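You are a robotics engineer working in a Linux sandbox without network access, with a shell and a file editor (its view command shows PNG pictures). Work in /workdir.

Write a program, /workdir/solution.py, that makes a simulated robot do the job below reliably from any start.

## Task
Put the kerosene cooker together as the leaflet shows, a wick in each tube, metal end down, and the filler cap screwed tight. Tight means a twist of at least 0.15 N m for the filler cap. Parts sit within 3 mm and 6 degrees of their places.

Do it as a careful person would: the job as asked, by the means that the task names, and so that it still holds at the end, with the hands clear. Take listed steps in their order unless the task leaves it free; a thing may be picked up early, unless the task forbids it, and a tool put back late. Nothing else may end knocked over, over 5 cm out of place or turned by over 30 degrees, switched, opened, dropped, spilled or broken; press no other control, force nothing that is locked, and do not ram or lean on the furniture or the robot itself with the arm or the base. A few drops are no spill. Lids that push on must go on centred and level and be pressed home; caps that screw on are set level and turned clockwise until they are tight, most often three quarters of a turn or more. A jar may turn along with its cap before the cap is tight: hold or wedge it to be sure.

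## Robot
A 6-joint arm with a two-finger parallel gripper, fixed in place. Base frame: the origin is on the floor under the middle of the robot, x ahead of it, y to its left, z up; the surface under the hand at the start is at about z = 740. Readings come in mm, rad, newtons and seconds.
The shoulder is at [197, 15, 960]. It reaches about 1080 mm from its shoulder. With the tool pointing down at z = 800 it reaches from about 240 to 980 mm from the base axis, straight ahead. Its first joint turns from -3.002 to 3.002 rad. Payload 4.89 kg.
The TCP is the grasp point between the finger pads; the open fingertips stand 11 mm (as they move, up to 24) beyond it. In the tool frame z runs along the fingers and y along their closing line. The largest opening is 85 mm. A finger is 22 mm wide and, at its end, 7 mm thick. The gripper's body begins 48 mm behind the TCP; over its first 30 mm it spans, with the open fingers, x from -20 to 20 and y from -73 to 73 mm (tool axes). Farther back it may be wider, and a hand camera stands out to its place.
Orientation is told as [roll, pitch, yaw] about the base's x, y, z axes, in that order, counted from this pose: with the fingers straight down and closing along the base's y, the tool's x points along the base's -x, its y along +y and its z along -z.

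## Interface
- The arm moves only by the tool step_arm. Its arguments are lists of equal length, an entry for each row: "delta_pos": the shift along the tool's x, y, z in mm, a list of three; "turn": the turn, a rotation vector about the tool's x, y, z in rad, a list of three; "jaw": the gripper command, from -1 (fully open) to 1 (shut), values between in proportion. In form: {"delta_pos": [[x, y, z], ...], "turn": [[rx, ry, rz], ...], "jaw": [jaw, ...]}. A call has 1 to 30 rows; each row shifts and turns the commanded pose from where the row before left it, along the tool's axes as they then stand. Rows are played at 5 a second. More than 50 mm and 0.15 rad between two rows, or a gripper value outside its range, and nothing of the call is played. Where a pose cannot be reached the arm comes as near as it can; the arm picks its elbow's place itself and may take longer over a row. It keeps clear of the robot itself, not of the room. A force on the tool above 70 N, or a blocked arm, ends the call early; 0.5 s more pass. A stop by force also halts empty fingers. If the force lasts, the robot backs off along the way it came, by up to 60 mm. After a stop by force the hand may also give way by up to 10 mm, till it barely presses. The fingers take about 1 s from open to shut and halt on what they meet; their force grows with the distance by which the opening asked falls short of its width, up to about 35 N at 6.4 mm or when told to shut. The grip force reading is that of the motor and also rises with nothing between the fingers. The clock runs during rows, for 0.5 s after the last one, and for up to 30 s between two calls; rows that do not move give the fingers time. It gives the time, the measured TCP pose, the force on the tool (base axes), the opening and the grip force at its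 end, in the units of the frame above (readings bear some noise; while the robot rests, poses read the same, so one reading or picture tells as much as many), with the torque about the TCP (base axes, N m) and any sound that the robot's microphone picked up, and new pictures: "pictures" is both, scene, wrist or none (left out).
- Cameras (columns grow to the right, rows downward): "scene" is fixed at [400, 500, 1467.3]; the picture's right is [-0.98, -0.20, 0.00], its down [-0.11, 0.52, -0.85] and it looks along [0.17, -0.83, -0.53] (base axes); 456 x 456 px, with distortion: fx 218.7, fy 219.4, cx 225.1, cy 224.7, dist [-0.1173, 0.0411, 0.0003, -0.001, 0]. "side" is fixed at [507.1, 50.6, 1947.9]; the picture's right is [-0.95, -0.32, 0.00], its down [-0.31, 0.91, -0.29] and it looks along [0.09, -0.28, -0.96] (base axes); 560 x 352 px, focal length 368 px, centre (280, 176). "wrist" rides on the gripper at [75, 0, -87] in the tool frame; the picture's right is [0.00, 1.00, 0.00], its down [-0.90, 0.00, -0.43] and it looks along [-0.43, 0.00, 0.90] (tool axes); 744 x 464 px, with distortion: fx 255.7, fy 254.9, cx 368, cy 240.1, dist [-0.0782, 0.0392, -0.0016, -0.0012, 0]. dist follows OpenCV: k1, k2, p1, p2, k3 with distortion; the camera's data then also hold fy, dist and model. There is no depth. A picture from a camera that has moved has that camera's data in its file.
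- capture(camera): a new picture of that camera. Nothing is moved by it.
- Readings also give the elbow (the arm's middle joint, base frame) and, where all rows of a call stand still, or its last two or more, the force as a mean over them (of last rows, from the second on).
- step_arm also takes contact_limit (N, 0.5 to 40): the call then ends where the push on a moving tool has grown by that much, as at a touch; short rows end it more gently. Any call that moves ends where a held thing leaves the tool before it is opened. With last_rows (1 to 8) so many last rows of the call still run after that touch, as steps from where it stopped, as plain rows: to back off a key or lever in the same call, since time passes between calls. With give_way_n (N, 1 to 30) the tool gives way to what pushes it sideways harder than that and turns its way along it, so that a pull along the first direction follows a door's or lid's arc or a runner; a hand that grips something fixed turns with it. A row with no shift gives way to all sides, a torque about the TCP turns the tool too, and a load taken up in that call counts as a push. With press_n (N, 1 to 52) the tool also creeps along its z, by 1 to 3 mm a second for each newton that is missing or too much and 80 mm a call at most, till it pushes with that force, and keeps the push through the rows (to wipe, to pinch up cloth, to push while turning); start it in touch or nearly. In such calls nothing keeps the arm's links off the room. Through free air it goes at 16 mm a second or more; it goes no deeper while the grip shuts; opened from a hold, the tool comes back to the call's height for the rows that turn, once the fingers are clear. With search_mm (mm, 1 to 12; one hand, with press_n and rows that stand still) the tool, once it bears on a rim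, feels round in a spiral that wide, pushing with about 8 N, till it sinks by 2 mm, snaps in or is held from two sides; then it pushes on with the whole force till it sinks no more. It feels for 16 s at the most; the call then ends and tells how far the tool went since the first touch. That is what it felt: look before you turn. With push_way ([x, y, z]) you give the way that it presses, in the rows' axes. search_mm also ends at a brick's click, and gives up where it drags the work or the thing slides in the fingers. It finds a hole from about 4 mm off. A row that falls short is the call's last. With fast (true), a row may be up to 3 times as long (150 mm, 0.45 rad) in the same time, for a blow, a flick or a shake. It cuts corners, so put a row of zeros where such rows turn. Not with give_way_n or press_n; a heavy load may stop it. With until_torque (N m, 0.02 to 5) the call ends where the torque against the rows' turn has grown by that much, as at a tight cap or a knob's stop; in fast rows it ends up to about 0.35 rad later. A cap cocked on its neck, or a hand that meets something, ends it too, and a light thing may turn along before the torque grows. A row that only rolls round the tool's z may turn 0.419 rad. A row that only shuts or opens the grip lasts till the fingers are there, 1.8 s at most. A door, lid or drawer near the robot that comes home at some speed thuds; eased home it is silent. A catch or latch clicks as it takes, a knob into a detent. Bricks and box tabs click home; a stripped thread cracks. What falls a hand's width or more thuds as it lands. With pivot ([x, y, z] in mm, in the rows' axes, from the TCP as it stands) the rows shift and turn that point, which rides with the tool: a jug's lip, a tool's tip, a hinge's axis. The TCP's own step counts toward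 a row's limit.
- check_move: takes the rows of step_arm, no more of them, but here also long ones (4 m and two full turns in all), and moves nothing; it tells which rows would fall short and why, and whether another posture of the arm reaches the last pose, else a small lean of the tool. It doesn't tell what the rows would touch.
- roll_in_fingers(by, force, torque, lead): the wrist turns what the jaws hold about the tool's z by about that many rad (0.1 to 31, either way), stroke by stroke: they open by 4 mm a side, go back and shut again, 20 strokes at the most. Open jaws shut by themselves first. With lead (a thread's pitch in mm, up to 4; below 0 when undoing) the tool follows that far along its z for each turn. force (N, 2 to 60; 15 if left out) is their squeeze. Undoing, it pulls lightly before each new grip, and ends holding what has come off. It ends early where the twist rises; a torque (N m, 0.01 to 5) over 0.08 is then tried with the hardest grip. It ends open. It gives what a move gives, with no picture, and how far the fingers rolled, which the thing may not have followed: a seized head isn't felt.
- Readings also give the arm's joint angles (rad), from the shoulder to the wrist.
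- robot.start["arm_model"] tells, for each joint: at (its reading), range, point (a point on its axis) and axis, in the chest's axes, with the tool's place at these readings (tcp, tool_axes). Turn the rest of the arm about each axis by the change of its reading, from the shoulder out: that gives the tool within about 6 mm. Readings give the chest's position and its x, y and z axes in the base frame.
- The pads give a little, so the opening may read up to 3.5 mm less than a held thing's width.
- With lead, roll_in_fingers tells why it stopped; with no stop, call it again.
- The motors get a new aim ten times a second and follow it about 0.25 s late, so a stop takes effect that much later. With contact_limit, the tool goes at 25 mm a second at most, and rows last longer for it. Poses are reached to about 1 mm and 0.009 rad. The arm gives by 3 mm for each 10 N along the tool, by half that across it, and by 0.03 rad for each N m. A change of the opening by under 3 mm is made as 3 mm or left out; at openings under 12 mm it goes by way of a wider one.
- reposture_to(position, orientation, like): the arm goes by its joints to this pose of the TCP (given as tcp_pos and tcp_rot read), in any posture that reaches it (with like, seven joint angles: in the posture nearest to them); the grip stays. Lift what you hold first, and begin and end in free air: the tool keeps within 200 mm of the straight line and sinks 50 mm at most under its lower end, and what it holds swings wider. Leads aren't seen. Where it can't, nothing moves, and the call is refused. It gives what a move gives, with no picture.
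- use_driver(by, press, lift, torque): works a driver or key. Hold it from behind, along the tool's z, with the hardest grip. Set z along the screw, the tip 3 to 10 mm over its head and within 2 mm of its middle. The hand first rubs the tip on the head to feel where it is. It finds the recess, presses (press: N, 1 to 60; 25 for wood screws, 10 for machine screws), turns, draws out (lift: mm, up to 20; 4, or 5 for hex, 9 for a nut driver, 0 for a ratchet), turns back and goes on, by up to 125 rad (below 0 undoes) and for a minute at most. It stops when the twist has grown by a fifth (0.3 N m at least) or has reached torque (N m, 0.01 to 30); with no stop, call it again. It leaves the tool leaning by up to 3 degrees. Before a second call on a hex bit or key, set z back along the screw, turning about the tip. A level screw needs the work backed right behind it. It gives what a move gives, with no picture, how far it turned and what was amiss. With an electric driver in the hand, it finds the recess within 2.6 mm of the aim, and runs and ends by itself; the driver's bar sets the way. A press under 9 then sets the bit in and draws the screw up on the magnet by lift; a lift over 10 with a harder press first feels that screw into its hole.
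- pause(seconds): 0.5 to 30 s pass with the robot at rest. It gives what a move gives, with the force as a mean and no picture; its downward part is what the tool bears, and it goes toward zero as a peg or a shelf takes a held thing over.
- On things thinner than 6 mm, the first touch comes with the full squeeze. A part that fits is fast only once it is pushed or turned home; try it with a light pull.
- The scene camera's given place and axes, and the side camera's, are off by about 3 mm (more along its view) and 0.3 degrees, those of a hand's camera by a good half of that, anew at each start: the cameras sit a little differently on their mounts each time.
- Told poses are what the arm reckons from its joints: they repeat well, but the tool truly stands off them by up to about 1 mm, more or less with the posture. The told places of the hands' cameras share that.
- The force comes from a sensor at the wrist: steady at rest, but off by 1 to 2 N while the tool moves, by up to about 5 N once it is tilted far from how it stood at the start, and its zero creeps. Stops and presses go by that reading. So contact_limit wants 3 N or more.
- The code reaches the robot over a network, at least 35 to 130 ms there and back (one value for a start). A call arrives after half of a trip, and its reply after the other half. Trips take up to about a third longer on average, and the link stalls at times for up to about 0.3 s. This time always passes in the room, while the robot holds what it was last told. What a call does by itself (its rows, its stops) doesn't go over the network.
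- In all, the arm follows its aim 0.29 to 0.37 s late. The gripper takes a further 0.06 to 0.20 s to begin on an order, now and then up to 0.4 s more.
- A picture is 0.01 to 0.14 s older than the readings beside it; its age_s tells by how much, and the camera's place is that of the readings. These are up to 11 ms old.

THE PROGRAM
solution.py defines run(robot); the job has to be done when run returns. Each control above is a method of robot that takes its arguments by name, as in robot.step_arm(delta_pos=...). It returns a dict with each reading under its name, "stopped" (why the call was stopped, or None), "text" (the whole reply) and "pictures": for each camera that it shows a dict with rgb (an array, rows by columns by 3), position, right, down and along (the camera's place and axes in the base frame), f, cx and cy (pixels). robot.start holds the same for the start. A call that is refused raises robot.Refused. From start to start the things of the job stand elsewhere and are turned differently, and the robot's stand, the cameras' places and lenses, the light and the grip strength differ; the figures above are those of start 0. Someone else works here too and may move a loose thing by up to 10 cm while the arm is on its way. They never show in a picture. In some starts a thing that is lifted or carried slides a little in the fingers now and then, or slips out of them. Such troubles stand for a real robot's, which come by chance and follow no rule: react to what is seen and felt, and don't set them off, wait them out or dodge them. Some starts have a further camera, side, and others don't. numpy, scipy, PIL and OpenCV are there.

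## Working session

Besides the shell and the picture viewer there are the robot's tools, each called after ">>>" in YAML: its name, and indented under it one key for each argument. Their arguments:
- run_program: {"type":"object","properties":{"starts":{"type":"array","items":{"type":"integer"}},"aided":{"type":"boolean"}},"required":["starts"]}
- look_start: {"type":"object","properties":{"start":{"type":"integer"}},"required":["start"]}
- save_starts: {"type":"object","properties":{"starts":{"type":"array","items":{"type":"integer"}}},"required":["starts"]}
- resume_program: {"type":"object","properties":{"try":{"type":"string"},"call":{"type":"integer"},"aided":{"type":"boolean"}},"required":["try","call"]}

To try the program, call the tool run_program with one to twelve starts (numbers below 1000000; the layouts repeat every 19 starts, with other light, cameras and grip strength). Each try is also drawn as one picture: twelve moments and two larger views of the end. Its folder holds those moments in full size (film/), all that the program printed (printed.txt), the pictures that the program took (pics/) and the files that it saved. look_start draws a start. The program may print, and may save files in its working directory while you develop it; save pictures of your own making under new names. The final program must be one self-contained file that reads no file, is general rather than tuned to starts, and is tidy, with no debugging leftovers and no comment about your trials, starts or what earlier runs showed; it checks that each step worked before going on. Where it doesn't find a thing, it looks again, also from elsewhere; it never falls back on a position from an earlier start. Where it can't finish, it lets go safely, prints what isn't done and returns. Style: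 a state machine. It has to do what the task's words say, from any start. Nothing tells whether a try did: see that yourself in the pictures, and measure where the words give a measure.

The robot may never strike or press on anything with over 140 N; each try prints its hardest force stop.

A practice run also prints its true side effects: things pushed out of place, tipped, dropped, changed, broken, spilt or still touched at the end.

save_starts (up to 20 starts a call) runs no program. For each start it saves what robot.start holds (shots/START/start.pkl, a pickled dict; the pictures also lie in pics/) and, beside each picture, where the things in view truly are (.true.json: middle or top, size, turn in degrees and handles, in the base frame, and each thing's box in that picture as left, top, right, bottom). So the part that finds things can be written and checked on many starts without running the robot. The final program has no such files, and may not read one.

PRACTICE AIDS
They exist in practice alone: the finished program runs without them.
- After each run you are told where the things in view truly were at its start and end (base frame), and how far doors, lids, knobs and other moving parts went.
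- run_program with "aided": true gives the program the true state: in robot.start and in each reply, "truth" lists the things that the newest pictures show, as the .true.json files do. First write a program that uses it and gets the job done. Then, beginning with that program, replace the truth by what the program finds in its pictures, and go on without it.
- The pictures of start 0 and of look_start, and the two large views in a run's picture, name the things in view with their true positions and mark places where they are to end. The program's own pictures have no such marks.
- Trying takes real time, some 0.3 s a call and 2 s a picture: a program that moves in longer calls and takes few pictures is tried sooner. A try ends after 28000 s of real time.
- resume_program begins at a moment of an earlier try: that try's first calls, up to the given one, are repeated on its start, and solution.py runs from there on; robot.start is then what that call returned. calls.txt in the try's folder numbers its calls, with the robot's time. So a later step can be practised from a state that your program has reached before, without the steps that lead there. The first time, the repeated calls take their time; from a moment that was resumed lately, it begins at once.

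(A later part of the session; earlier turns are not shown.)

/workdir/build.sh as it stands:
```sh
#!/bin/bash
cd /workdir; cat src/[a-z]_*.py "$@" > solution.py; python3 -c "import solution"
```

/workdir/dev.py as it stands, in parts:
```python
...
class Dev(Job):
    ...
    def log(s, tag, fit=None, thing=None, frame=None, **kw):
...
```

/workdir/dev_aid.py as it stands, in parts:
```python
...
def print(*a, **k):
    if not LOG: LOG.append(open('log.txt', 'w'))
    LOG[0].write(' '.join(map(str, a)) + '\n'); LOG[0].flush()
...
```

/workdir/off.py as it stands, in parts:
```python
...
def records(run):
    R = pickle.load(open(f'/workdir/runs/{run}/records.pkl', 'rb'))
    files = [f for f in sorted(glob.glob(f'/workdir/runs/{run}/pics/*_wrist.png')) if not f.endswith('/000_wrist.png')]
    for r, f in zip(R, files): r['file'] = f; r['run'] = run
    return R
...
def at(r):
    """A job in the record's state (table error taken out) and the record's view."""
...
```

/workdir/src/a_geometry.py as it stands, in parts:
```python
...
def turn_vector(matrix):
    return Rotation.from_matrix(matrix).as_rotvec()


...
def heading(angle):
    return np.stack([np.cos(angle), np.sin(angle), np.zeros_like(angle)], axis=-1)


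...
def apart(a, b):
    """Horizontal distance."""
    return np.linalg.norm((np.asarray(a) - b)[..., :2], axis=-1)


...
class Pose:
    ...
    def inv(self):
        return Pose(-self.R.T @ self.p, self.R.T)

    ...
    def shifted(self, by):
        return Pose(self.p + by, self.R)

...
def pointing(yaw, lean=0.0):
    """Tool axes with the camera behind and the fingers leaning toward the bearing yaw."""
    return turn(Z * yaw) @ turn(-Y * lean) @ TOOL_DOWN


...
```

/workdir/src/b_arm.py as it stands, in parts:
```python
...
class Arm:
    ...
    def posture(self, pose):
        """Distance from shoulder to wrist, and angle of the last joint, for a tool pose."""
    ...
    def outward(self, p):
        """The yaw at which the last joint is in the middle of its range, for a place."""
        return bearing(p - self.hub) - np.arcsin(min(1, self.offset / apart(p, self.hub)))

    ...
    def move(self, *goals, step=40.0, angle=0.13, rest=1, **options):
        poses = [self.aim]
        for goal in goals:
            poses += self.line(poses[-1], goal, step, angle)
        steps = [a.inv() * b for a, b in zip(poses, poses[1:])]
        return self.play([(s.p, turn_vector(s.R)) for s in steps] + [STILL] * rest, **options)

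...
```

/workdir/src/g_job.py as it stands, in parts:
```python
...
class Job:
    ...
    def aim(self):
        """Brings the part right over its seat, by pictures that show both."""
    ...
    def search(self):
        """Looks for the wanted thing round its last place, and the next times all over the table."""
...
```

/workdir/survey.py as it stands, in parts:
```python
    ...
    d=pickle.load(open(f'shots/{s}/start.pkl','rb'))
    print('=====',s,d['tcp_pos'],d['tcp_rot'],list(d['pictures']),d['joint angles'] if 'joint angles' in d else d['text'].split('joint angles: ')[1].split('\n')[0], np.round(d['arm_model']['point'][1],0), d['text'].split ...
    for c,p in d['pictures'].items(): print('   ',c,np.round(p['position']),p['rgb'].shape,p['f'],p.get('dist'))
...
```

>>> run_program:
  starts: [80,81,83,86]
  aided: true

```text
start 80: the program ran to its end; ended at 2245 s after 795 calls; force stops 0; side effects: none; picture: runs/017_start80/film.png
truly, at the start (base frame, mm): stove tank middle [782.0, -273.0, 791.0], turned -152.0 degrees; stove wick middle [865.0, 114.0, 777.0], turned -128.0 degrees; stove wick middle [844.0, 88.0, 777.0], turned -128.0 degrees; stove wick middle [823.0, 61.0, 777.0], turned -128.0 degrees; stove wick middle [802.0, 34.0, 777.0], turned -128.0 degrees; stove wick middle [780.0, 8.0, 777.0], turned -128.0 degrees; stove wick middle [759.0, -19.0, 777.0], turned -128.0 degrees; inner burner sleeve middle [553.0, -206.0, 782.0], turned -46.0 degrees; outer burner sleeve middle [485.0, -305.0, 780.0], turned -126.0 degrees; heat shield middle [425.0, -482.0, 785.0], turned 81.0 degrees; stove leg middle [1014.0, 179.0, 828.0], turned -150.0 degrees; stove leg middle [975.0, 156.0, 828.0], turned -150.0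 degrees; stove leg middle [936.0, 133.0, 828.0], turned -150.0 degrees; top ring middle [1062.0, -36.0, 749.0], turned -129.0 degrees; pot grate middle [595.0, -622.0, 754.0], turned -152.0 degrees; fuel strainer middle [599.0, -136.0, 754.0], turned 26.0 degrees
truly, at the end (base frame, mm): stove tank middle [782.0, -273.0, 791.0], turned -152.0 degrees; stove wick middle [865.0, 114.0, 777.0], turned -128.0 degrees; stove wick middle [844.0, 88.0, 777.0], turned -128.0 degrees; stove wick middle [823.0, 61.0, 777.0], turned -128.0 degrees; stove wick middle [802.0, 34.0, 777.0], turned -128.0 degrees; stove wick middle [780.0, 8.0, 777.0], turned -128.0 degrees; inner burner sleeve middle [656.0, -103.0, 768.0], turned -25.0 degrees; outer burner sleeve middle [485.0, -305.0, 780.0], turned -126.0 degrees; heat shield middle [425.0, -482.0, 785.0], turned 81.0 degrees; stove leg middle [1014.0, 179.0, 828.0], turned -150.0 degrees; stove leg middle [975.0, 156.0, 828.0], turned -150.0 degrees; stove leg middle [936.0, 133.0, 828.0], turned -150.0 degrees; top ring middle [1062.0, -36.0, 749.0], turned -129.0 degrees; pot grate middle [595.0, -622.0, 754.0], turned -152.0 degrees; fuel strainer middle [596.0, -307.0, 751.0], turned 163.0 degrees; filler cap middle [642.0, -458.0, 748.0], turned -101.0 degrees
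Stopped: the leg holder could not be found. Not put in: leg.

start 81: the program ran to its end; ended at 1906 s after 686 calls; force stops 0; side effects: none; picture: runs/017_start81/film.png
truly, at the start (base frame, mm): stove tank middle [710.0, -202.0, 791.0], turned -139.0 degrees; stove wick middle [746.0, 82.0, 777.0], turned -132.0 degrees; stove wick middle [723.0, 57.0, 777.0], turned -132.0 degrees; stove wick middle [700.0, 32.0, 777.0], turned -132.0 degrees; stove wick middle [677.0, 7.0, 777.0], turned -132.0 degrees; stove wick middle [655.0, -18.0, 777.0], turned -132.0 degrees; inner burner sleeve middle [603.0, -395.0, 782.0], turned -91.0 degrees; outer burner sleeve middle [425.0, -183.0, 780.0], turned -94.0 degrees; heat shield middle [324.0, -411.0, 785.0], turned 173.0 degrees; stove leg middle [929.0, 269.0, 828.0], turned -150.0 degrees; stove leg middle [890.0, 247.0, 828.0], turned -150.0 degrees; stove leg middle [851.0, 225.0, 828.0], turned -150.0 degrees; top ring middle [957.0, 18.0, 749.0], turned -52.0 degrees; pot grate middle [501.0, -560.0, 754.0], turned -73.0 degrees; fuel strainer middle [618.0, -61.0, 754.0], turned -74.0 degrees; filler cap middle [542.0, -306.0, 748.0], turned -110.0 degrees
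truly, at the end (base frame, mm): stove tank middle [710.0, -202.0, 791.0], turned -139.0 degrees; stove wick middle [769.0, 107.0, 777.0], turned -132.0 degrees; stove wick middle [746.0, 82.0, 777.0], turned -132.0 degrees; stove wick middle [723.0, 57.0, 777.0], turned -132.0 degrees; stove wick middle [700.0, 32.0, 777.0], turned -132.0 degrees; stove wick middle [677.0, 7.0, 777.0], turned -132.0 degrees; stove wick middle [655.0, -18.0, 777.0], turned -132.0 degrees; inner burner sleeve middle [603.0, -395.0, 782.0], turned -91.0 degrees; outer burner sleeve middle [425.0, -183.0, 780.0], turned -94.0 degrees; heat shield middle [324.0, -411.0, 785.0], turned 173.0 degrees; stove leg middle [929.0, 269.0, 828.0], turned -150.0 degrees; stove leg middle [890.0, 247.0, 828.0], turned -150.0 degrees; stove leg middle [851.0, 225.0, 828.0], turned -150.0 degrees; top ring middle [957.0, 18.0, 749.0], turned -52.0 degrees; pot grate middle [501.0, -560.0, 754.0], turned -73.0 degrees; fuel strainer middle [645.0, -128.0, 828.0], turned -84.0 degrees
Stopped: the fingers missed the wick. Not put in: wick, inner sleeve, outer sleeve, leg.

start 83: the program ran to its end; ended at 2650 s after 1025 calls; force stops 0; side effects: none; picture: runs/017_start83/film.png
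truly, at the start (base frame, mm): stove tank middle [803.0, -184.0, 791.0], turned 47.0 degrees; stove wick middle [696.0, 24.0, 777.0], turned -137.0 degrees; stove wick middle [671.0, 1.0, 777.0], turned -137.0 degrees; stove wick middle [646.0, -22.0, 777.0], turned -137.0 degrees; inner burner sleeve middle [607.0, -332.0, 782.0], turned 159.0 degrees; outer burner sleeve middle [453.0, -264.0, 780.0], turned -48.0 degrees; heat shield middle [294.0, -510.0, 785.0], turned -105.0 degrees; stove leg middle [930.0, 192.0, 828.0], turned -151.0 degrees; stove leg middle [891.0, 170.0, 828.0], turned -151.0 degrees; stove leg middle [852.0, 148.0, 828.0], turned -151.0 degrees; top ring middle [1048.0, -12.0, 749.0], turned -142.0 degrees; pot grate middle [706.0, -500.0, 754.0], turned 98.0 degrees; fuel strainer middle [619.0, -138.0, 754.0], turned 1.0 degrees; filler cap middle [588.0, -215.0, 748.0], turned -144.0 degrees; wick holder middle [709.0, 36.0, 753.0], turned -137.0 degrees
truly, at the end (base frame, mm): stove tank middle [803.0, -184.0, 791.0], turned 47.0 degrees; inner burner sleeve middle [506.0, -455.0, 768.0], turned -97.0 degrees; outer burner sleeve middle [453.0, -264.0, 780.0], turned -48.0 degrees; heat shield middle [294.0, -510.0, 785.0], turned -105.0 degrees; stove leg middle [930.0, 192.0, 828.0], turned -151.0 degrees; stove leg middle [891.0, 170.0, 828.0], turned -151.0 degrees; stove leg middle [852.0, 148.0, 828.0], turned -151.0 degrees; top ring middle [1048.0, -12.0, 749.0], turned -142.0 degrees; pot grate middle [706.0, -500.0, 754.0], turned 98.0 degrees; fuel strainer middle [875.0, -250.0, 828.0], turned -35.0 degrees; filler cap middle [875.0, -251.0, 843.0], turned -12.0 degrees
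Stopped: the leg holder could not be found. Not put in: leg.

start 86: the program ran to its end; ended at 2430 s after 871 calls; force stops 0; side effects: none; picture: runs/017_start86/film.png
truly, at the start (base frame, mm): stove tank middle [767.0, -388.0, 791.0], turned -129.0 degrees; inner burner sleeve middle [637.0, -551.0, 782.0], turned -125.0 degrees; outer burner sleeve middle [438.0, -462.0, 780.0], turned -11.0 degrees; heat shield middle [324.0, -574.0, 785.0], turned -42.0 degrees; stove leg middle [899.0, 70.0, 828.0], turned -129.0 degrees; stove leg middle [870.0, 35.0, 828.0], turned -129.0 degrees; stove leg middle [842.0, 0.0, 828.0], turned -129.0 degrees; top ring middle [998.0, -126.0, 749.0], turned -44.0 degrees; pot grate middle [518.0, -684.0, 754.0], turned -102.0 degrees; fuel strainer middle [560.0, -420.0, 754.0], turned -138.0 degrees; filler cap middle [659.0, -224.0, 748.0], turned 70.0 degrees
truly, at the end (base frame, mm): stove tank middle [767.0, -388.0, 791.0], turned -129.0 degrees; stove wick middle [753.0, -88.0, 777.0], turned -139.0 degrees; stove wick middle [728.0, -111.0, 777.0], turned -139.0 degrees; stove wick middle [702.0, -133.0, 777.0], turned -139.0 degrees; inner burner sleeve middle [490.0, -334.0, 767.0], turned 140.0 degrees; outer burner sleeve middle [432.0, -464.0, 780.0], turned -7.0 degrees; heat shield middle [324.0, -574.0, 785.0], turned -42.0 degrees; stove leg middle [899.0, 70.0, 828.0], turned -129.0 degrees; stove leg middle [871.0, 35.0, 828.0], turned -129.0 degrees; stove leg middle [517.0, -394.0, 750.0], turned -86.0 degrees; top ring middle [998.0, -126.0, 749.0], turned -44.0 degrees; pot grate middle [518.0, -684.0, 754.0], turned -102.0 degrees; fuel strainer middle [691.0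, -327.0, 828.0], turned -61.0 degrees; filler cap middle [691.0, -327.0, 843.0], turned 84.0 degrees
The cooker is put together and its filler cap is tight.
```

```bash
cd /workdir; cat > sh.sh <<'E'
#!/bin/bash
# sh.sh RUN_start from to : compact log
grep -vE " (tank q|lowered|confirm|carry|down|found [a-z ]* at)" runs/$1/log.txt | sed -E 's/ p \[[^]]*\] F \[[^]]*\]//; s/; the commanded.*//; s/ sx [0-9.]*//; s/ +/ /g' | sed -n "${2:-1},${3:-999}p" | cut -c1-${4:-170}
E
chmod +x sh.sh; ./sh.sh 017_start80 1 75
```

```text
 27 51.9 calibrate q 0.89 n 2616 d [0.1 3.9 0. ] r [ 0. 0. -0.1] | true-fit [-1.9 1.1 -0.5] tilt 0 (0.0) z [740.0, 843.0]
 27 51.9 choose strainer cost 244.66 lean 0.0 roll -0.84
 30 81.0 locate q 0.82 n 51 d [-0.3 1. 0. ] r [ 0. -0. -0.] | true-fit [-1.8 1.2 -0.5] tilt 0 (0.0) z [740.0, 769.0]
 34 87.5 shut w 25.6 g 26.1
dropped strainer at [ 635. -175. 740.] lean 0.84
 39 105.5 !! the strainer slipped out w 85.2 g 0.0
 46 118.8 found leads likeness [0.1 0. 0. 0. ] tilts [ 0. 84.8 0. 180. ]
 55 155.9 inspect 0:0.13 0:0.14 85:0.27 85:0.17 85:0.10 180:0.07 q 0.27 n 150 d [ 1.7 11.2 10.5] r [ 75.7 58.2 -82.9] | true-fit [-1.7 0.2 -0.8] tilt 85 (84.8) z [733.0, 
 71 182.9 found leads likeness [0.1 0.1 0. 0. 0. ] tilts [180. 84.8 84.8 0. 0. ]
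 80 218.3 inspect 180:0.13 0:0.14 85:0.14 85:0.27 85:0.07 180:0.13 q 0.27 n 64 d [ -8.8 9.1 -18.5] r [-34.7 -90.5 -31.7] | true-fit [-267.3 -431.2 -0.8] tilt 85 (84.8) z 
 90 257.7 inspect 85:0.25 0:0.15 85:0.26 85:0.07 85:0.17 180:0.10 q 0.25 n 150 d [-0.6 -0.1 -0. ] r [-0. 0. -2.8] | true-fit [-1.5 0.2 -0.8] tilt 85 (84.8) z [733.0, 769.
 112 298.6 found leads likeness [0.1 0. 0. 0. 0. ] tilts [180. 84.8 0. 0. 84.8]
 121 334.1 inspect 180:0.00 0:0.00 85:0.00 85:0.00 85:0.00 180:0.00 q 0.00 n 0 d [ 0. -6. 0.] r [0. 0. 0.] | true-fit [-263.5 -424.7 -3.5] tilt 85 (180.0) z [733.0, 769.0
GAVE UP the strainer could not be found
 121 334.1 choose filler cap cost 128.89 lean 0.0 roll 0.02
 124 344.4 locate q 0.00 n 0 d [ 0. -7. 0.] r [0. 0. 0.]
 124 344.4 !! the filler cap was not where it was seen w 52.8 g 0.0
 130 351.1 found leads likeness [0.1 0.1 0. 0. ] tilts [ 0. 180. 0. 90.]
 139 389.1 inspect 0:0.00 0:0.00 90:0.00 90:0.00 90:0.00 180:0.00 q 0.00 n 0 d [ 0. -6. 0.] r [0. 0. 0.]
 148 427.2 inspect 180:0.00 0:0.00 90:0.00 90:0.00 90:0.00 180:0.00 q 0.00 n 0 d [ 0. -6. 0.] r [0. 0. 0.]
 164 443.7 found leads likeness [0. 0. 0. 0. 0.] tilts [ 90. 90. 0. 180. 0.]
 186 480.8 found leads likeness [0.2 0.1 0. 0. 0. ] tilts [ 0. 90. 90. 0. 180.]
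 195 523.1 inspect 0:0.00 0:0.00 90:0.00 90:0.00 90:0.00 180:0.00 q 0.00 n 0 d [ 0. -6. 0.] r [0. 0. 0.]
 204 558.6 inspect 90:0.00 0:0.00 90:0.00 90:0.00 90:0.00 180:0.00 q 0.00 n 0 d [ 0. -6. 0.] r [0. 0. 0.]
 215 599.0 inspect 90:0.13 0:0.05 90:0.08 90:0.07 90:0.08 180:0.03 q 0.13 n 85 d [5.4 0.4 0. ] r [-0. 0. -0.2]
GAVE UP the filler cap could not be found
 215 599.0 choose wick cost 291.47 lean 0.0 roll -1.12
 218 613.5 locate q 0.80 n 44 d [-1.1 0.9 -0. ] r [0.7 0.6 0. ] | true-fit [-1.4 0.9 0. ] tilt 0 (0.9) z [746.0, 808.0]
 224 622.4 shut w 10.0 g 25.5
dropped wick at [ 685. -100. 740.] lean 0.79
 229 640.9 !! the wick slipped out w 85.2 g 0.0
 237 658.8 found leads likeness [0.3 0.1 0. ] tilts [90. 0.9 0. ]
 246 698.3 inspect 90:0.42 1:0.17 90:0.40 90:0.35 90:0.16 q 0.42 n 182 d [-0.8 -0.1 -0. ] r [ 0. -0. 0.3] | true-fit [-1.5 1.7 -0. ] tilt 90 (90.0) z [739.0, 751.0]
 246 698.3 !! the wick has fallen over w 24.4 g 0.1
 246 698.3 choose turn cost 1029.18 lean 0.0 tilts [90. 90.] rest [ 585. -394. 745.]
 249 710.2 locate q 0.60 n 65 d [ 0.6 0.3 -0. ] r [ 0. -0. 1.8] | true-fit [-1.3 0.9 -0. ] tilt 90 (90.0) z [739.0, 751.0]
 253 717.4 table w 24.4 g 0.1
 255 720.1 shut w 9.6 g 25.2
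 259 735.8 in hand q 0.33 n 42 d [-0.6 1.7 0.2] r [-0.3 -0.1 0.1] | true-fit [-1.1 1.3 0.2] tilt 89 (89.9) z [765.0, 778.0]
 275 782.9 inspect 90:0.52 1:0.12 90:0.52 90:0.43 90:0.38 q 0.52 n 141 d [ 0.1 0.2 -0. ] r [-0. -0. 0.] | true-fit [-2.1 0.8 -0. ] tilt 90 (90.0) z [739.0, 751.0]
 275 782.9 !! the wick has fallen over w 24.4 g 0.1
 275 782.9 choose turn cost 41.17 lean -0.79 tilts [90. 0.] rest [ 685. -100. 740.]
 278 797.5 locate q 0.40 n 65 d [ 0.3 -0.1 -0. ] r [-0. 0. -0.] | true-fit [-2.4 1. -0. ] tilt 90 (90.0) z [739.0, 751.0]
 284 807.0 table w 24.4 g 0.1
 286 809.7 shut w 10.0 g 25.1
 290 825.0 in hand q 0.78 n 34 d [ 1. -1.6 -0.3] r [ 1.9 0.4 -0.2] | true-fit [ 0.7 0.7 -0.3] tilt 2 (1.8) z [763.0, 826.0]
 305 866.3 inspect 0:0.58 0:0.58 90:0.07 90:0.06 90:0.07 q 0.58 n 170 d [ 2.2 -1.3 0. ] r [ 0.1 -0.2 0. ] | true-fit [-2.1 1.3 0. ] tilt 0 (0.3) z [740.0, 802.0]
 305 866.3 choose wick cost 284.0 lean 0.0 roll -0.03
 308 878.1 locate q 0.56 n 57 d [-0.4 0.5 -0. ] r [0.2 0.5 0. ] | true-fit [-2. 0.9 0. ] tilt 0 (0.4) z [740.0, 802.0]
 312 884.7 shut w 10.0 g 26.3
 316 894.2 in hand q 0.63 n 29 d [ 0.2 -0. -0.1] r [-0.4 0.1 -0. ] | true-fit [-1.3 1.1 0.1] tilt 0 (0.6) z [852.0, 914.0]
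 319 897.2 in hand q 0.62 n 29 d [ 0.4 -0. -0. ] r [ 0.1 0.1 -0. ] | true-fit [-0.8 0.5 -0.5] tilt 1 (0.4) z [840.0, 903.0]
 324 906.4 check q 0.95 n 32 d [ 0.3 -0.4 0.2] r [ 0.1 0.1 -0. ] | true-fit [-1.7 0.9 -0.2] tilt 0 (0.1) z [795.0, 857.0]
 324 906.4 choose inner sleeve cost 0.02 lean 0.0 roll 0.05
 327 914.7 locate q 0.88 n 70 d [0.1 0.6 0. ] r [-0. -0. -0.] | true-fit [-1.7 0.8 1.9] tilt 0 (0.0) z [740.0, 824.0]
 332 923.6 shut w 55.5 g 25.6
dropped inner sleeve at [ 685. -100. 740.] lean 0.72
 337 942.0 !! the inner sleeve slipped out w 85.2 g 0.0
 344 954.9 found leads likeness [0.1 0.1 0. 0. ] tilts [90. 0. 0. 90.]
 353 988.0 inspect 90:0.20 0:0.17 90:0.20 90:0.20 90:0.18 180:0.05 q 0.20 n 358 d [-0.4 0.1 -0. ] r [-0. 0. 0.] | true-fit [-2.9 -1.1 0. ] tilt 90 (90.0) z [729.0, 807.0]
 362 1017.6 inspect 0:0.01 0:0.08 90:0.01 90:0.01 90:0.01 180:0.01 q 0.08 n 210 d [ 13.6 -21.6 0. ] r [-0. -0. -0.] | true-fit [155.5 -61.4 -12.1] tilt 90 (0.0) z [729.0,
 378 1045.5 found leads likeness [0.1 0.1 0. 0. 0. ] tilts [ 90. 0. 0. 90. 180.]
 387 1087.0 inspect 90:0.20 0:0.19 90:0.20 90:0.20 90:0.21 180:0.05 q 0.20 n 358 d [-0.4 1.3 -0. ] r [-0. 0. 0.3] | true-fit [-3.1 -1.3 0. ] tilt 90 (90.0) z [729.0, 807.
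 396 1116.7 inspect 0:0.12 0:0.17 90:0.04 90:0.03 90:0.05 180:0.05 q 0.17 n 204 d [18. 11.5 0. ] r [ 0. -0. 0.] | true-fit [ 5. 7.8 -12.1] tilt 90 (0.0) z [729.0, 807.0]
 405 1146.7 inspect 0:0.01 0:0.07 90:0.01 90:0.01 90:0.01 180:0.01 q 0.07 n 197 d [ 18.7 -16.1 0. ] r [ 0. 0. -0.] | true-fit [238.5 13.9 -12.1] tilt 90 (0.0) z [729.0, 8
 427 1188.2 found leads likeness [0.2 0.1 0.1 0. 0. 0. ] tilts [ 0. 90. 0. 90. 180. 180.]
 436 1227.8 inspect 0:0.00 0:0.00 90:0.10 90:0.08 90:0.02 180:0.01 q 0.10 n 79 d [-40.2 -42.1 28. ] r [-52.7 78.3 52.7] | true-fit [ 473. -332.2 0. ] tilt 90 (90.0) z [72
 446 1255.9 inspect 90:0.00 0:0.00 90:0.00 90:0.00 90:0.00 180:0.00 q 0.00 n 0 d [ 0. -6. 0.] r [0. 0. 0.] | true-fit [-3.3 5.7 0. ] tilt 90 (90.0) z [729.0, 807.0]
 456 1280.2 inspect 0:0.02 0:0.01 90:0.01 90:0.01 90:0.01 180:0.01 q 0.02 n 52 d [-4.4 4.2 -0. ] r [-0. -0. -0.] | true-fit [436.6 114.8 -12.1] tilt 90 (0.0) z [729.0, 80
GAVE UP the inner sleeve could not be found
 456 1280.2 choose outer sleeve cost 0.03 lean 0.0 roll 0.07
 459 1289.8 locate q 0.15 n 3 d [ 6.3 -2.6 -0. ] r [ 0. 0. -0.] | true-fit [-7.5 4.5 0. ] tilt 0 (0.0) z [740.0, 820.0]
 459 1289.8 !! the outer sleeve was not where it was seen w 24.4 g 0.1
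 465 1301.9 found leads likeness [0.1 0. ] tilts [0. 0.]
 474 1334.2 inspect 0:0.49 0:0.48 90:0.13 90:0.14 90:0.11 q 0.49 n 624 d [-0.4 0.1 0. ] r [-0. 0. 0.] | true-fit [-1.2 2.4 -0. ] tilt 0 (0.0) z [740.0, 820.0]
```

```bash
cd /workdir; grep "found" runs/017_start80/log.txt | head -10;  ./sh.sh 017_start80 76 110 150; echo; ./sh.sh 017_start81 5 80 160
```

```text
  27   51.9 found top ring at [1064.8  -39.   740. ]
  27   51.9 found wick holder at [814.3  46.  740. ]
  27   51.9 found leg holder at [977.4 153.7 740. ]
  27   51.9 found heat shield at [ 426.1 -483.8  740. ]
  27   51.9 found grate at [ 596.3 -623.9  740. ]
  27   51.9 found outer sleeve at [ 486.3 -306.9  740. ]
  27   51.9 found inner sleeve at [ 554.5 -207.4  740. ]
  27   51.9 found filler cap at [ 643.5 -459.1  740. ]
  27   51.9 found strainer at [ 601.1 -138.2  740. ]
  46  118.8 found leads likeness [0.1 0.  0.  0. ] tilts [  0.   84.8   0.  180. ]
 474 1334.2 choose outer sleeve cost 0.03 lean 0.0 roll 0.07
 477 1345.4 locate q 0.00 n 0 d [ 0. -7. 0.] r [0. 0. 0.] | true-fit [-1.2 9.4 -0. ] tilt 0 (0.0) z [740.0, 820.0]
 477 1345.4 !! the outer sleeve was not where it was seen w 24.0 g 0.1
 483 1357.8 found leads likeness [0.2 0. ] tilts [0. 0.]
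 492 1389.9 inspect 0:0.49 0:0.48 90:0.14 90:0.15 90:0.12 q 0.49 n 624 d [-0.1 0.1 0. ] r [-0. -0. 0.] | true-fit [-1.5 2.6 -0. ] tilt 0 (0.0) z [740.
 492 1389.9 choose outer sleeve cost 0.03 lean 0.0 roll 0.07
 495 1401.1 locate q 0.00 n 0 d [ 0. -7. 0.] r [0. 0. 0.] | true-fit [-1.5 9.6 -0. ] tilt 0 (0.0) z [740.0, 820.0]
 495 1401.1 !! the outer sleeve was not where it was seen w 24.0 g 0.0
 501 1413.5 found leads likeness [0.2 0. ] tilts [0. 0.]
 510 1445.6 inspect 0:0.48 0:0.48 90:0.12 90:0.13 90:0.11 q 0.48 n 630 d [0.8 0. 0. ] r [-0. -0. 0.] | true-fit [-1.6 2.6 -0. ] tilt 0 (0.0) z [740.0,
 510 1445.6 choose outer sleeve cost 0.03 lean 0.0 roll 0.07
 513 1456.8 locate q 0.00 n 0 d [ 0. -7. 0.] r [0. 0. 0.] | true-fit [-1.6 9.6 -0. ] tilt 0 (0.0) z [740.0, 820.0]
 513 1456.8 !! the outer sleeve was not where it was seen w 24.0 g 0.0
 519 1469.3 found leads likeness [0.1 0. ] tilts [0. 0.]
 528 1501.9 inspect 0:0.51 0:0.51 90:0.15 90:0.15 90:0.13 q 0.51 n 627 d [0.2 0.2 0. ] r [-0. -0. 0.] | true-fit [-1.4 2.3 -0. ] tilt 0 (0.0) z [740.0
 528 1501.9 choose outer sleeve cost 0.03 lean 0.0 roll 0.07
 531 1513.2 locate q 0.00 n 0 d [ 0. -7. 0.] r [0. 0. 0.] | true-fit [-1.4 9.3 -0. ] tilt 0 (0.0) z [740.0, 820.0]
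 531 1513.2 !! the outer sleeve was not where it was seen w 24.0 g 0.0
 537 1525.6 found leads likeness [0.2 0. ] tilts [0. 0.]
 546 1557.9 inspect 0:0.46 0:0.44 90:0.12 90:0.12 90:0.11 q 0.46 n 628 d [-0. -0.1 0. ] r [-0. 0. 0.] | true-fit [-1.2 2.6 -0. ] tilt 0 (0.0) z [740.0
 546 1557.9 choose outer sleeve cost 0.03 lean 0.0 roll 0.07
 549 1569.1 locate q 0.00 n 0 d [ 0. -7. 0.] r [0. 0. 0.] | true-fit [-1.2 9.6 -0. ] tilt 0 (0.0) z [740.0, 820.0]
 549 1569.1 !! the outer sleeve was not where it was seen w 24.0 g 0.0
 555 1581.6 found leads likeness [0.2 0. ] tilts [0. 0.]
 564 1613.9 inspect 0:0.51 0:0.51 90:0.14 90:0.13 90:0.12 q 0.51 n 636 d [0.3 0.5 0. ] r [-0. -0. -0.] | true-fit [-1.5 2.4 -0. ] tilt 0 (0.0) z [740.
 564 1613.9 choose outer sleeve cost 0.03 lean 0.0 roll 0.07
 567 1625.2 locate q 0.00 n 0 d [ 0. -7. 0.] r [0. 0. 0.] | true-fit [-1.5 9.4 -0. ] tilt 0 (0.0) z [740.0, 820.0]
 567 1625.2 !! the outer sleeve was not where it was seen w 24.0 g 0.0
 573 1637.6 found leads likeness [0.2 0. ] tilts [0. 0.]
 582 1670.1 inspect 0:0.42 0:0.50 90:0.12 90:0.14 90:0.12 q 0.50 n 636 d [0.6 0.5 0. ] r [-0. -0. -0.] | true-fit [-1.5 2.3 -0. ] tilt 0 (0.0) z [740.
 582 1670.1 choose outer sleeve cost 0.03 lean 0.0 roll 0.07
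 585 1681.4 locate q 0.00 n 0 d [ 0. -7. 0.] r [0. 0. 0.] | true-fit [-1.5 9.3 -0. ] tilt 0 (0.0) z [740.0, 820.0]
 585 1681.4 !! the outer sleeve was not where it was seen w 24.0 g 0.1
 591 1693.9 found leads likeness [0.2 0. ] tilts [0. 0.]
 600 1726.2 inspect 0:0.44 0:0.39 90:0.13 90:0.12 90:0.12 q 0.44 n 637 d [-0.3 0.7 0. ] r [-0. 0. 0.] | true-fit [-0.8 2.3 -0. ] tilt 0 (0.0) z [740.0

dropped strainer at [ 435. -324.9 740. ] lean 0.56
 38 104.6 !! the strainer slipped out w 85.0 g 0.1
 45 117.5 found leads likeness [0.1 0.1 0. 0. ] tilts [ 84.8 84.8 0. 180. ]
 54 147.2 inspect 85:0.30 0:0.18 85:0.30 85:0.15 85:0.21 180:0.09 q 0.30 n 136 d [ 4. -0.6 0. ] r [ 0. -0. -1.2] | true-fit [ 0.4 -22.5 -0.8] tilt 85 (84.8) z [
 63 181.4 inspect 85:0.36 0:0.16 85:0.37 85:0.26 85:0.10 180:0.09 q 0.36 n 147 d [ 4.4 0.5 -0. ] r [0. 0. 2.] | true-fit [ 0.4 1.8 -0.8] tilt 85 (84.8) z [733.0
 72 218.3 inspect 0:0.12 0:0.11 85:0.04 85:0.04 85:0.03 180:0.03 q 0.12 n 149 d [ 2.5 1. -0. ] r [ 0. -0. -0.] | true-fit [-137.3 253.3 -3.5] tilt 85 (0.0) z [7
 88 244.5 found leads likeness [0.1 0.1 0. 0. 0. ] tilts [ 84.8 84.8 0. 0. 180. ]
 97 283.2 inspect 85:0.44 0:0.18 85:0.44 85:0.38 85:0.13 180:0.07 q 0.44 n 147 d [ 0.2 0.4 -0. ] r [0. 0. 2.5] | true-fit [ 0.6 1.8 -0.8] tilt 85 (84.8) z [733.
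 97 283.2 !! the strainer has fallen over w 42.5 g 0.1
 97 283.2 choose turn cost 987.59 lean 0.0 tilts [84.8 84.8] rest [545.2 -85.1 750.5]
 100 298.0 locate q 0.58 n 48 d [ 0.5 0.2 -0. ] r [0. 0. 0.6] | true-fit [ 0.3 1.6 -0.8] tilt 85 (84.8) z [733.0, 769.0]
 104 305.2 shut w 19.5 g 29.6
 108 318.0 in hand q 0.67 n 43 d [ 0.7 -1.1 0.3] r [0.1 0.1 0.1] | true-fit [ 0.2 2. -0.8] tilt 85 (84.9) z [758.0, 794.0]
 122 360.6 inspect 85:0.42 0:0.16 85:0.42 85:0.20 85:0.10 180:0.11 q 0.42 n 146 d [-0.4 -0.4 -0. ] r [ 0. 0. -0.9] | true-fit [ 0.3 2.1 -0.8] tilt 84 (84.8) z [
 122 360.6 !! the strainer has fallen over w 42.1 g 0.1
 122 360.6 choose turn cost 31.32 lean 0.62 tilts [84.8 0. ] rest [ 485. -399.9 740. ]
 125 374.9 locate q 0.44 n 42 d [-0.6 0.2 0. ] r [-0. -0. -0.4] | true-fit [ 0.8 1.8 -0.8] tilt 84 (84.8) z [733.0, 769.0]
 128 381.0 shut w 24.2 g 29.9
 132 395.1 in hand q 0.94 n 41 d [-0.9 0.3 -0.3] r [-0.6 0.2 -0.1] | true-fit [0.5 1.3 0.6] tilt 3 (0.5) z [765.0, 796.0]
 146 437.4 inspect 0:0.75 0:0.75 85:0.10 85:0.10 85:0.07 180:0.07 q 0.75 n 153 d [ 0.8 0.1 -0. ] r [-0. -0. 0.] | true-fit [0.2 1.8 0.5] tilt 0 (0.0) z [740.0, 
 146 437.4 choose strainer cost 240.29 lean 0.0 roll 0.06
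 149 450.4 locate q 0.66 n 51 d [ 0.1 0.1 -0. ] r [-0. -0. -0.] | true-fit [0.1 1.7 0.5] tilt 0 (0.0) z [740.0, 769.0]
 152 455.7 shut w 25.7 g 29.2
 156 465.6 in hand q 0.51 n 46 d [ 0.3 -1.2 -0.1] r [ 0.4 -0.2 0. ] | true-fit [-0.3 1.8 -0. ] tilt 1 (0.8) z [852.0, 882.0]
 160 469.6 in hand q 0.48 n 45 d [ 0.2 -0.1 -0. ] r [-0.1 -0.1 -0. ] | true-fit [-0.2 1.3 -0.3] tilt 0 (0.2) z [845.0, 874.0]
 165 477.3 check q 0.47 n 51 d [-0.1 -0.1 0.1] r [-0.1 -0. 0. ] | true-fit [ 0.2 2.2 -0.6] tilt 0 (0.1) z [814.0, 843.0]
 165 477.3 choose filler cap cost 250.32 lean 0.0 roll -0.28
 168 488.3 locate q 0.56 n 66 d [ 0.2 -0.2 -0. ] r [0. 0. 0.] | true-fit [ 0.6 1.8 -0.2] tilt 0 (0.0) z [740.0, 757.0]
 172 494.9 shut w 34.3 g 29.9
 ! sound 176 thud
dropped filler cap at [ 485. -324.9 740. ] lean 0.68
 177 509.2 !! the filler cap slipped out w 85.0 g 0.1
 184 525.1 found leads likeness [0.3 0.1 0. ] tilts [180. 90. 180.]
 193 559.8 inspect 180:0.36 0:0.34 90:0.09 90:0.09 90:0.10 180:0.35 q 0.36 n 208 d [0.7 0.1 0. ] r [-0. 0. -0.] | true-fit [-0.5 1.8 -0.3] tilt 180 (180.0) z [7
 202 596.1 inspect 90:0.05 0:0.07 90:0.02 90:0.02 90:0.02 180:0.03 q 0.05 n 146 d [ 1.9 -1.2 -0. ] r [-0. 0. -0.4] | true-fit [-62.3 163.1 -9.2] tilt 180 (90.0)
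 218 622.2 found leads likeness [0.3 0.1 0.1 0. 0. ] tilts [180. 90. 90. 0. 180.]
 227 659.2 inspect 180:0.39 0:0.31 90:0.11 90:0.11 90:0.11 180:0.39 q 0.39 n 207 d [0.3 1.1 0. ] r [ 0. -0. -0.] | true-fit [-0.4 1.6 -0.3] tilt 180 (180.0) z [
 234 677.9 inspect 90:0.16 0:0.20 90:0.31 90:0.31 90:0.15 180:0.16 q 0.31 n 110 d [-3.9 20.5 -0. ] r [ -0. 0. 115.9]
 242 700.3 inspect 90:0.17 0:0.29 90:0.18 90:0.27 90:0.24 180:0.00 q 0.29 n 77 d [ -2.2 17.9 -17.2] r [ 79.5 -62. -79.5] | true-fit [-435. -574.4 -0.2] tilt 180
 265 743.9 found leads likeness [0.2 0. 0. 0. 0. ] tilts [180. 0. 90. 90. 180.]
 274 783.3 inspect 180:0.47 0:0.34 90:0.14 90:0.10 90:0.12 180:0.47 q 0.47 n 255 d [-0.1 0.9 0. ] r [-0. -0. -0.] | true-fit [-0.2 2. -0.3] tilt 180 (180.0) z [
 274 783.3 !! the filler cap has fallen over w 52.3 g 0.0
 274 783.3 choose turn cost 259.7 lean 0.62 tilts [180. 90.] rest [535. -66.7 757.2]
 277 800.6 locate q 0.51 n 85 d [-0.9 -0.5 0. ] r [-0. -0. 0.] | true-fit [ 0.7 2.6 -0.2] tilt 180 (180.0) z [740.0, 757.0]
 279 805.0 shut w 52.3 g 0.1
 281 807.4 !! the fingers missed the filler cap w 52.3 g 0.1
 287 818.8 found leads likeness [0.3 0.1 0. ] tilts [180. 0. 180.]
 296 853.2 inspect 180:0.49 0:0.35 90:0.13 90:0.14 90:0.12 180:0.50 q 0.49 n 252 d [ 0.5 -0.2 0. ] r [-0. 0. -0.] | true-fit [-0.1 2.1 -0.3] tilt 180 (180.0) z 
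 296 853.2 !! the filler cap has fallen over w 52.3 g 0.2
 296 853.2 choose turn cost 259.69 lean 0.62 tilts [180. 90.] rest [535. -66.7 757.2]
 299 870.6 locate q 0.51 n 85 d [-0.7 -0.4 -0. ] r [ 0. -0. 0.] | true-fit [ 0.6 2.6 -0.2] tilt 180 (180.0) z [740.0, 757.0]
 301 875.0 shut w 52.3 g 0.0
 303 877.4 !! the fingers missed the filler cap w 52.3 g 0.1
 309 888.8 found leads likeness [0.3 0.1 0. 0. ] tilts [180. 0. 90. 180.]
 318 923.2 inspect 180:0.49 0:0.35 90:0.13 90:0.09 90:0.17 180:0.49 q 0.49 n 254 d [ 0.4 -0.2 0. ] r [-0. 0. -0.] | true-fit [-0.1 2.2 -0.3] tilt 180 (180.0) z 
 318 923.2 !! the filler cap has fallen over w 52.3 g 0.2
 318 923.2 choose turn cost 259.69 lean 0.62 tilts [180. 90.] rest [535. -66.7 757.2]
 321 940.6 locate q 0.49 n 85 d [-0.9 -0.4 0. ] r [-0. 0. 0.] | true-fit [ 0.8 2.6 -0.3] tilt 180 (180.0) z [740.0, 757.0]
 323 945.0 shut w 52.3 g 0.1
 325 947.4 !! the fingers missed the filler cap w 52.3 g 0.1
 331 958.8 found leads likeness [0.3 0.1 0. 0. ] tilts [180. 0. 90. 180.]
 340 993.3 inspect 180:0.47 0:0.35 90:0.14 90:0.12 90:0.15 180:0.47 q 0.47 n 255 d [0.4 0.2 0. ] r [-0. 0. -0.] | true-fit [ 0.1 2.1 -0.3] tilt 180 (180.0) z [7
 340 993.3 !! the filler cap has fallen over w 52.3 g 0.2
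 340 993.3 choose turn cost 259.69 lean 0.62 tilts [180. 90.] rest [535. -66.7 757.2]
 343 1010.7 locate q 0.69 n 85 d [-0.9 -0.9 0. ] r [-0. 0. 0.] | true-fit [ 0.9 3. -0.3] tilt 180 (180.0) z [740.0, 757.0]
 345 1015.1 shut w 52.3 g 0.1
 347 1017.5 !! the fingers missed the filler cap w 52.3 g 0.1
 353 1028.9 found leads likeness [0.3 0.1 0. ] tilts [180. 0. 180.]
 362 1063.4 inspect 180:0.37 0:0.32 90:0.08 90:0.15 90:0.16 180:0.37 q 0.37 n 255 d [ 0.3 -0.2 0. ] r [-0. 0. 0.] | true-fit [-0.3 2.2 -0.3] tilt 180 (180.0) z 
 371 1100.0 inspect 0:0.07 0:0.07 90:0.08 90:0.04 90:0.03 180:0.04 q 0.07 n 118 d [ 0.2 -3.1 0. ] r [-0. -0. -0.] | true-fit [-54.2 164.2 -0.2] tilt 180 (0.0) z
 387 1126.1 found leads likeness [0.2 0.1 0. 0. 0. ] tilts [180. 90. 90. 0. 180.]
 396 1162.5 inspect 180:0.46 0:0.35 90:0.12 90:0.15 90:0.13 180:0.46 q 0.46 n 255 d [0.1 0.6 0. ] r [-0. 0. 0.] | true-fit [-0.1 2.2 -0.3] tilt 180 (180.0) z [7
 396 1162.5 !! the filler cap has fallen over w 52.3 g 0.0
 396 1162.5 choose turn cost 259.69 lean 0.62 tilts [180. 90.] rest [535. -66.7 757.2]
 399 1180.0 locate q 0.49 n 85 d [-0.9 -0.7 -0. ] r [ 0. -0. 0.] | true-fit [ 0.8 2.8 -0.2] tilt 180 (180.0) z [740.0, 757.0]
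 401 1184.4 shut w 52.3 g 0.0
```

```bash
cd /workdir; grep -E "^ *(279|301|323) " runs/017_start81/log.txt | cut -c1-200; grep "! call" runs/017_start8[0136]/log.txt | cut -c1-220 | head; sed -n 105,126p runs/017_start80/calls.txt | cut -c1-260; cat > t_x.py <<'E'
from off import *
R = records('017_start80')
for r in R:
    if 85 < r['n'] < 140 or 455 < r['n'] < 480:
        j, v = at(r); print(r['n'], r['by'], j.arm.pose.p, np.degrees(j.arm.pose.yaw).round(), np.round(j.arm.posture(j.arm.pose)[:2], 2))
E
python3 t_x.py
```

```text
 279  805.0 down p [ 444.1 -323.4  774.2] F [0.4 0.4 1.7] w 52.3 g 0.1 err [23.  37.4  7.5]
 279  805.0 shut p [ 444.1 -323.4  774.2] F [0.4 0.4 1.7] w 52.3 g 0.1
 301  875.0 down p [ 443.9 -324.3  775.2] F [0.2 0.5 1.6] w 52.3 g 0.0 err [22.7 36.5  8.6]
 301  875.0 shut p [ 443.9 -324.3  775.2] F [0.2 0.5 1.6] w 52.3 g 0.0
 323  945.0 down p [ 443.3 -324.9  777.1] F [0.6 0.7 1.9] w 52.3 g 0.1 err [22.3 35.9 10.4]
 323  945.0 shut p [ 443.3 -324.9  777.1] F [0.6 0.7 1.9] w 52.3 g 0.1
105 289.8 s step_arm
106 289.9 s capture
107 292.9 s step_arm
108 292.9 s capture
109 295.9 s step_arm
110 296.0 s capture
111 298.6 s step_arm
112 298.7 s capture
113 312.5 s step_arm
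114 316.4 s step_arm
115 316.5 s capture
116 320.7 s step_arm
117 325.8 s step_arm
118 325.9 s capture
119 330.1 s step_arm
120 334.1 s step_arm
121 334.2 s capture
122 336.9 s step_arm
123 344.4 s step_arm
124 344.5 s capture
125 346.5 s step_arm
126 346.6 s capture
87 look_from [ 598.2 -306.3  810.6] 138.0 [512.5   0. ]
90 look_from [ 598.7 -306.7  811.3] -136.0 [514.7  -1.5]
92 look_from [ 191.1 -746.4 1071.1] 169.0 [736.   -1.4]
94 look_from [ 495.3 -622.2 1071.3] -166.0 [738.3  -1.4]
96 look_from [ 717.4 -379.6 1071. ] -141.0 [737.4  -1.4]
98 look_from [ 816.5  -65.8 1071.2] -116.0 [737.8  -1.4]
100 look_from [ 773.9  259.6 1070.9] -91.0 [738.1  -1.4]
102 look_from [ 597.4  537.4 1071. ] -66.0 [738.6  -1.4]
104 look_from [ 378.2  319.  1071.2] 156.0 [483.4   0.9]
106 look_from [ 503.    78.3 1071.3] 121.0 [482.7   0.9]
108 look_from [ 467.4 -189.9 1071.4] 86.0 [482.7   0.9]
110 look_from [ 284.  -389.4 1071.1] 51.0 [482.6   0.9]
112 look_from [  38.6 -443.5 1071.2] 19.0 [480.    0.9]
115 look_from [  38.7 -443.4 1007.2] 19.0 [434.9   0.9]
118 look_from [  38.6 -443.1  977.3] 105.0 [413.4  -0.6]
121 look_from [  38.5 -443.3 1006.6] -169.0 [432.9  -2.1]
124 locate [  38.7 -443.3  918. ] -169.0 [379.6  -2.1]
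126 look_from [  38.7 -443.4 1068.7] -170.0 [477.5  -2.1]
128 look_from [  40.5 -443.7 1068.5] -115.0 [477.3  -3.1]
130 look_from [  40.8 -444.5 1068.6] -115.0 [477.9  -3.1]
133 look_from [  21.1 -460.4  830.6] 72.0 [361.5  -0.1]
136 look_from [  21.4 -460.5  830.6] 158.0 [361.1  -1.6]
139 look_from [  21.2 -460.4  831.6] -116.0 [360.7  -3.1]
456 look_from [  72.3 -478.   978.8] -109.0 [444.1  -3.1]
459 locate [ 257.3 -315.3  976.3] -172.0 [359.3  -1.5]
461 look_from [ 252.1 -268.5 1151.9] 111.0 [479.7  -0.2]
463 look_from [ 252.1 -268.6 1151.9] -163.0 [479.6  -1.7]
465 look_from [ 254.  -268.1 1151.9] -82.0 [480.1  -3.1]
468 look_from [ 251.3 -267.3  978.4] 106.0 [330.8  -0.1]
471 look_from [ 251.5 -267.6  978.6] -168.0 [330.3  -1.6]
474 look_from [ 252.2 -267.5  979. ] -82.0 [331.2  -3.1]
477 locate [ 253.1 -315.7  978.3] -178.0 [360.2  -1.4]
479 look_from [ 253.  -268.3 1153.6] 106.0 [481.3  -0.1]
```

```bash
cd /workdir; cat > /tmp/d.py <<'E'


def run(robot):
    j = Dev(robot); a = j.arm
    _read = a._read
    def rd(r):
        _read(r); print(r['text'][:700].replace('\n', ' | ')); print('   aim', a.aim.p, 'pose', a.pose.p)
    a._read = rd
    goal = Pose([859, 118, 1071], pointing(a.outward(np.array([859, 118, 1071.])) - 1.5))
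    print(robot.start['joint angles'])
    a.move(a.aim, a.aim, goal)
    print(a.aim.p, a.pose.p, a.reply.keys())
    a.move(a.aim.shifted(-10 * Z))
E
./build.sh dev.py /tmp/d.py
```

```text
(no output)
```

>>> resume_program:
  try: "017_start80"
  call: 112

```text
start 80: the program ran to its end; ended at 301 s after 2 calls; force stops 0; side effects: none; picture: runs/018_start80/film.png
truly, at the start (base frame, mm): stove tank middle [782.0, -273.0, 791.0], turned -152.0 degrees; stove wick middle [865.0, 114.0, 777.0], turned -128.0 degrees; stove wick middle [844.0, 88.0, 777.0], turned -128.0 degrees; stove wick middle [823.0, 61.0, 777.0], turned -128.0 degrees; stove wick middle [802.0, 34.0, 777.0], turned -128.0 degrees; stove wick middle [780.0, 8.0, 777.0], turned -128.0 degrees; stove wick middle [759.0, -19.0, 777.0], turned -128.0 degrees; inner burner sleeve middle [553.0, -206.0, 782.0], turned -46.0 degrees; outer burner sleeve middle [485.0, -305.0, 780.0], turned -126.0 degrees; heat shield middle [425.0, -482.0, 785.0], turned 81.0 degrees; stove leg middle [1014.0, 179.0, 828.0], turned -150.0 degrees; stove leg middle [975.0, 156.0, 828.0], turned -150.0 degrees; stove leg middle [936.0, 133.0, 828.0], turned -150.0 degrees; top ring middle [1062.0, -36.0, 749.0], turned -129.0 degrees; pot grate middle [595.0, -622.0, 754.0], turned -152.0 degrees; fuel strainer middle [599.0, -136.0, 754.0], turned 26.0 degrees
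truly, at the end (base frame, mm): stove tank middle [782.0, -273.0, 791.0], turned -152.0 degrees; stove wick middle [865.0, 114.0, 777.0], turned -128.0 degrees; stove wick middle [844.0, 88.0, 777.0], turned -128.0 degrees; stove wick middle [823.0, 61.0, 777.0], turned -128.0 degrees; stove wick middle [802.0, 34.0, 777.0], turned -128.0 degrees; stove wick middle [780.0, 8.0, 777.0], turned -128.0 degrees; stove wick middle [759.0, -19.0, 777.0], turned -128.0 degrees; inner burner sleeve middle [553.0, -206.0, 782.0], turned -46.0 degrees; outer burner sleeve middle [485.0, -305.0, 780.0], turned -126.0 degrees; heat shield middle [425.0, -482.0, 785.0], turned 81.0 degrees; stove leg middle [1014.0, 179.0, 828.0], turned -150.0 degrees; stove leg middle [975.0, 156.0, 828.0], turned -150.0 degrees; stove leg middle [936.0, 133.0, 828.0], turned -150.0 degrees; top ring middle [1062.0, -36.0, 749.0], turned -129.0 degrees; pot grate middle [595.0, -622.0, 754.0], turned -152.0 degrees; fuel strainer middle [596.0, -307.0, 751.0], turned 163.0 degrees
[-1.925, -0.147, 0.0, 1.888, 1.738, 1.571, 0.89]
time_s: 300.1 | tcp_pos: [39.5, -442.9, 1071.4] | tcp_rot: [-0.003, 0.002, -2.814] | ft_force: [0.8, 0.5, 0.1] | torque: [-0.09, 0.12, 0.01] | grip_width: 41.6 | grasp_force: 0.0 | joint angles: [-1.923, -0.148, 0.0, 1.89, 1.738, 1.571, 0.89] | elbow: [87.9, 55.8, 1380.3] | out of reach, approached as far as the arm can: row 3 (row 3: the arm would meet the robot's body; short by 39.0 mm and 0.052 rad) | joints allow a turn about the tool's z of: [0.0, -3.84] | chest position: [0.0, 0.0, 960.0] | chest axes: [[1.0, 0.0, 0.0], [0.0, 1.0, 0.0], [0.0, 0.0, 1.0]]
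   aim [  38.6 -443.8 1071.4] pose [  39.5 -442.9 1071.4]
[ 859.  118. 1071.] [  39.5 -442.9 1071.4] dict_keys(['stopped', 'text', 'time_s', 'tcp_pos', 'tcp_rot', 'ft_force', 'torque', 'grip_width', 'grasp_force', 'joint angles', 'elbow', 'out of reach, approached as far as the arm can', "joints allow a turn about the tool's z of", 'chest position', 'chest axes', 'pictures'])
time_s: 301.3 | tcp_pos: [39.4, -443.0, 1061.3] | tcp_rot: [-0.003, 0.002, -2.814] | ft_force: [0.0, 0.3, 0.1] | torque: [-0.06, 0.01, 0.01] | grip_width: 41.6 | grasp_force: 0.1 | joint angles: [-1.923, -0.143, 0.0, 1.911, 1.765, 1.571, 0.89] | elbow: [87.9, 55.0, 1380.8] | joints allow a turn about the tool's z of: [2.094, -3.84] | chest position: [0.0, 0.0, 960.0] | chest axes: [[1.0, 0.0, 0.0], [0.0, 1.0, 0.0], [0.0, 0.0, 1.0]]
   aim [ 859.  118. 1071.] pose [  39.4 -443.  1061.3]
```

```bash
cd /workdir; cat > /tmp/d.py <<'E'


def run(robot):
    j = Dev(robot); a = j.arm; out = []
    a.move(Pose([100, -650, 1070], pointing(a.outward(np.array([100, -650, 0.])))))
    first = True
    for z in (1070, 900, 790):
      for lean, roll in ((0, 0), (0, 1.5), (0, -1.5), (0.62, 0), (-0.9, np.pi), (0.62, 1.5), (0.62, -1.5), (0.62, 2.8)):
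        line = f'z {z} lean {lean} roll {roll:.1f}:'
        for b in (-100, -75, -50, -25, 0, 25, 50):
            def P(r, b, z, k=1):
                p = a.hub + r * heading(np.radians(b)); p[2] = z
                return Pose(p, pointing(a.outward(p) + k * min(roll, 2.7), k * lean))
            poses = [a.aim] + [P(650, bb, 1070, 0) for bb in np.linspace(-86, b, 4)[1:]] + [P(650, b, 1070, 0.5)] + [P(r, b, z) for r in range(650, 240, -20)]
            steps = [p.inv() * q for p, q in zip(poses, poses[1:])]
            r = robot.check_move(delta_pos=[list(map(float, s.p)) for s in steps], turn=[list(map(float, turn_vector(s.R))) for s in steps], jaw=[0.0] * len(steps))
            import re
            m = re.search(r'row (\d+): ([^;)]*)', r['text'])
            if first: print(r['text'][:600]); first = False
            if m:
                k = int(m.group(1)); p = poses[k]
                line += f" | {apart(p.p, a.hub):.0f} s{a.posture(p)[0]:.0f} {m.group(2)[-12:]}"
            else: line += ' | ok'
        print(line)
E
./build.sh dev.py /tmp/d.py
```

```text
(no output)
```

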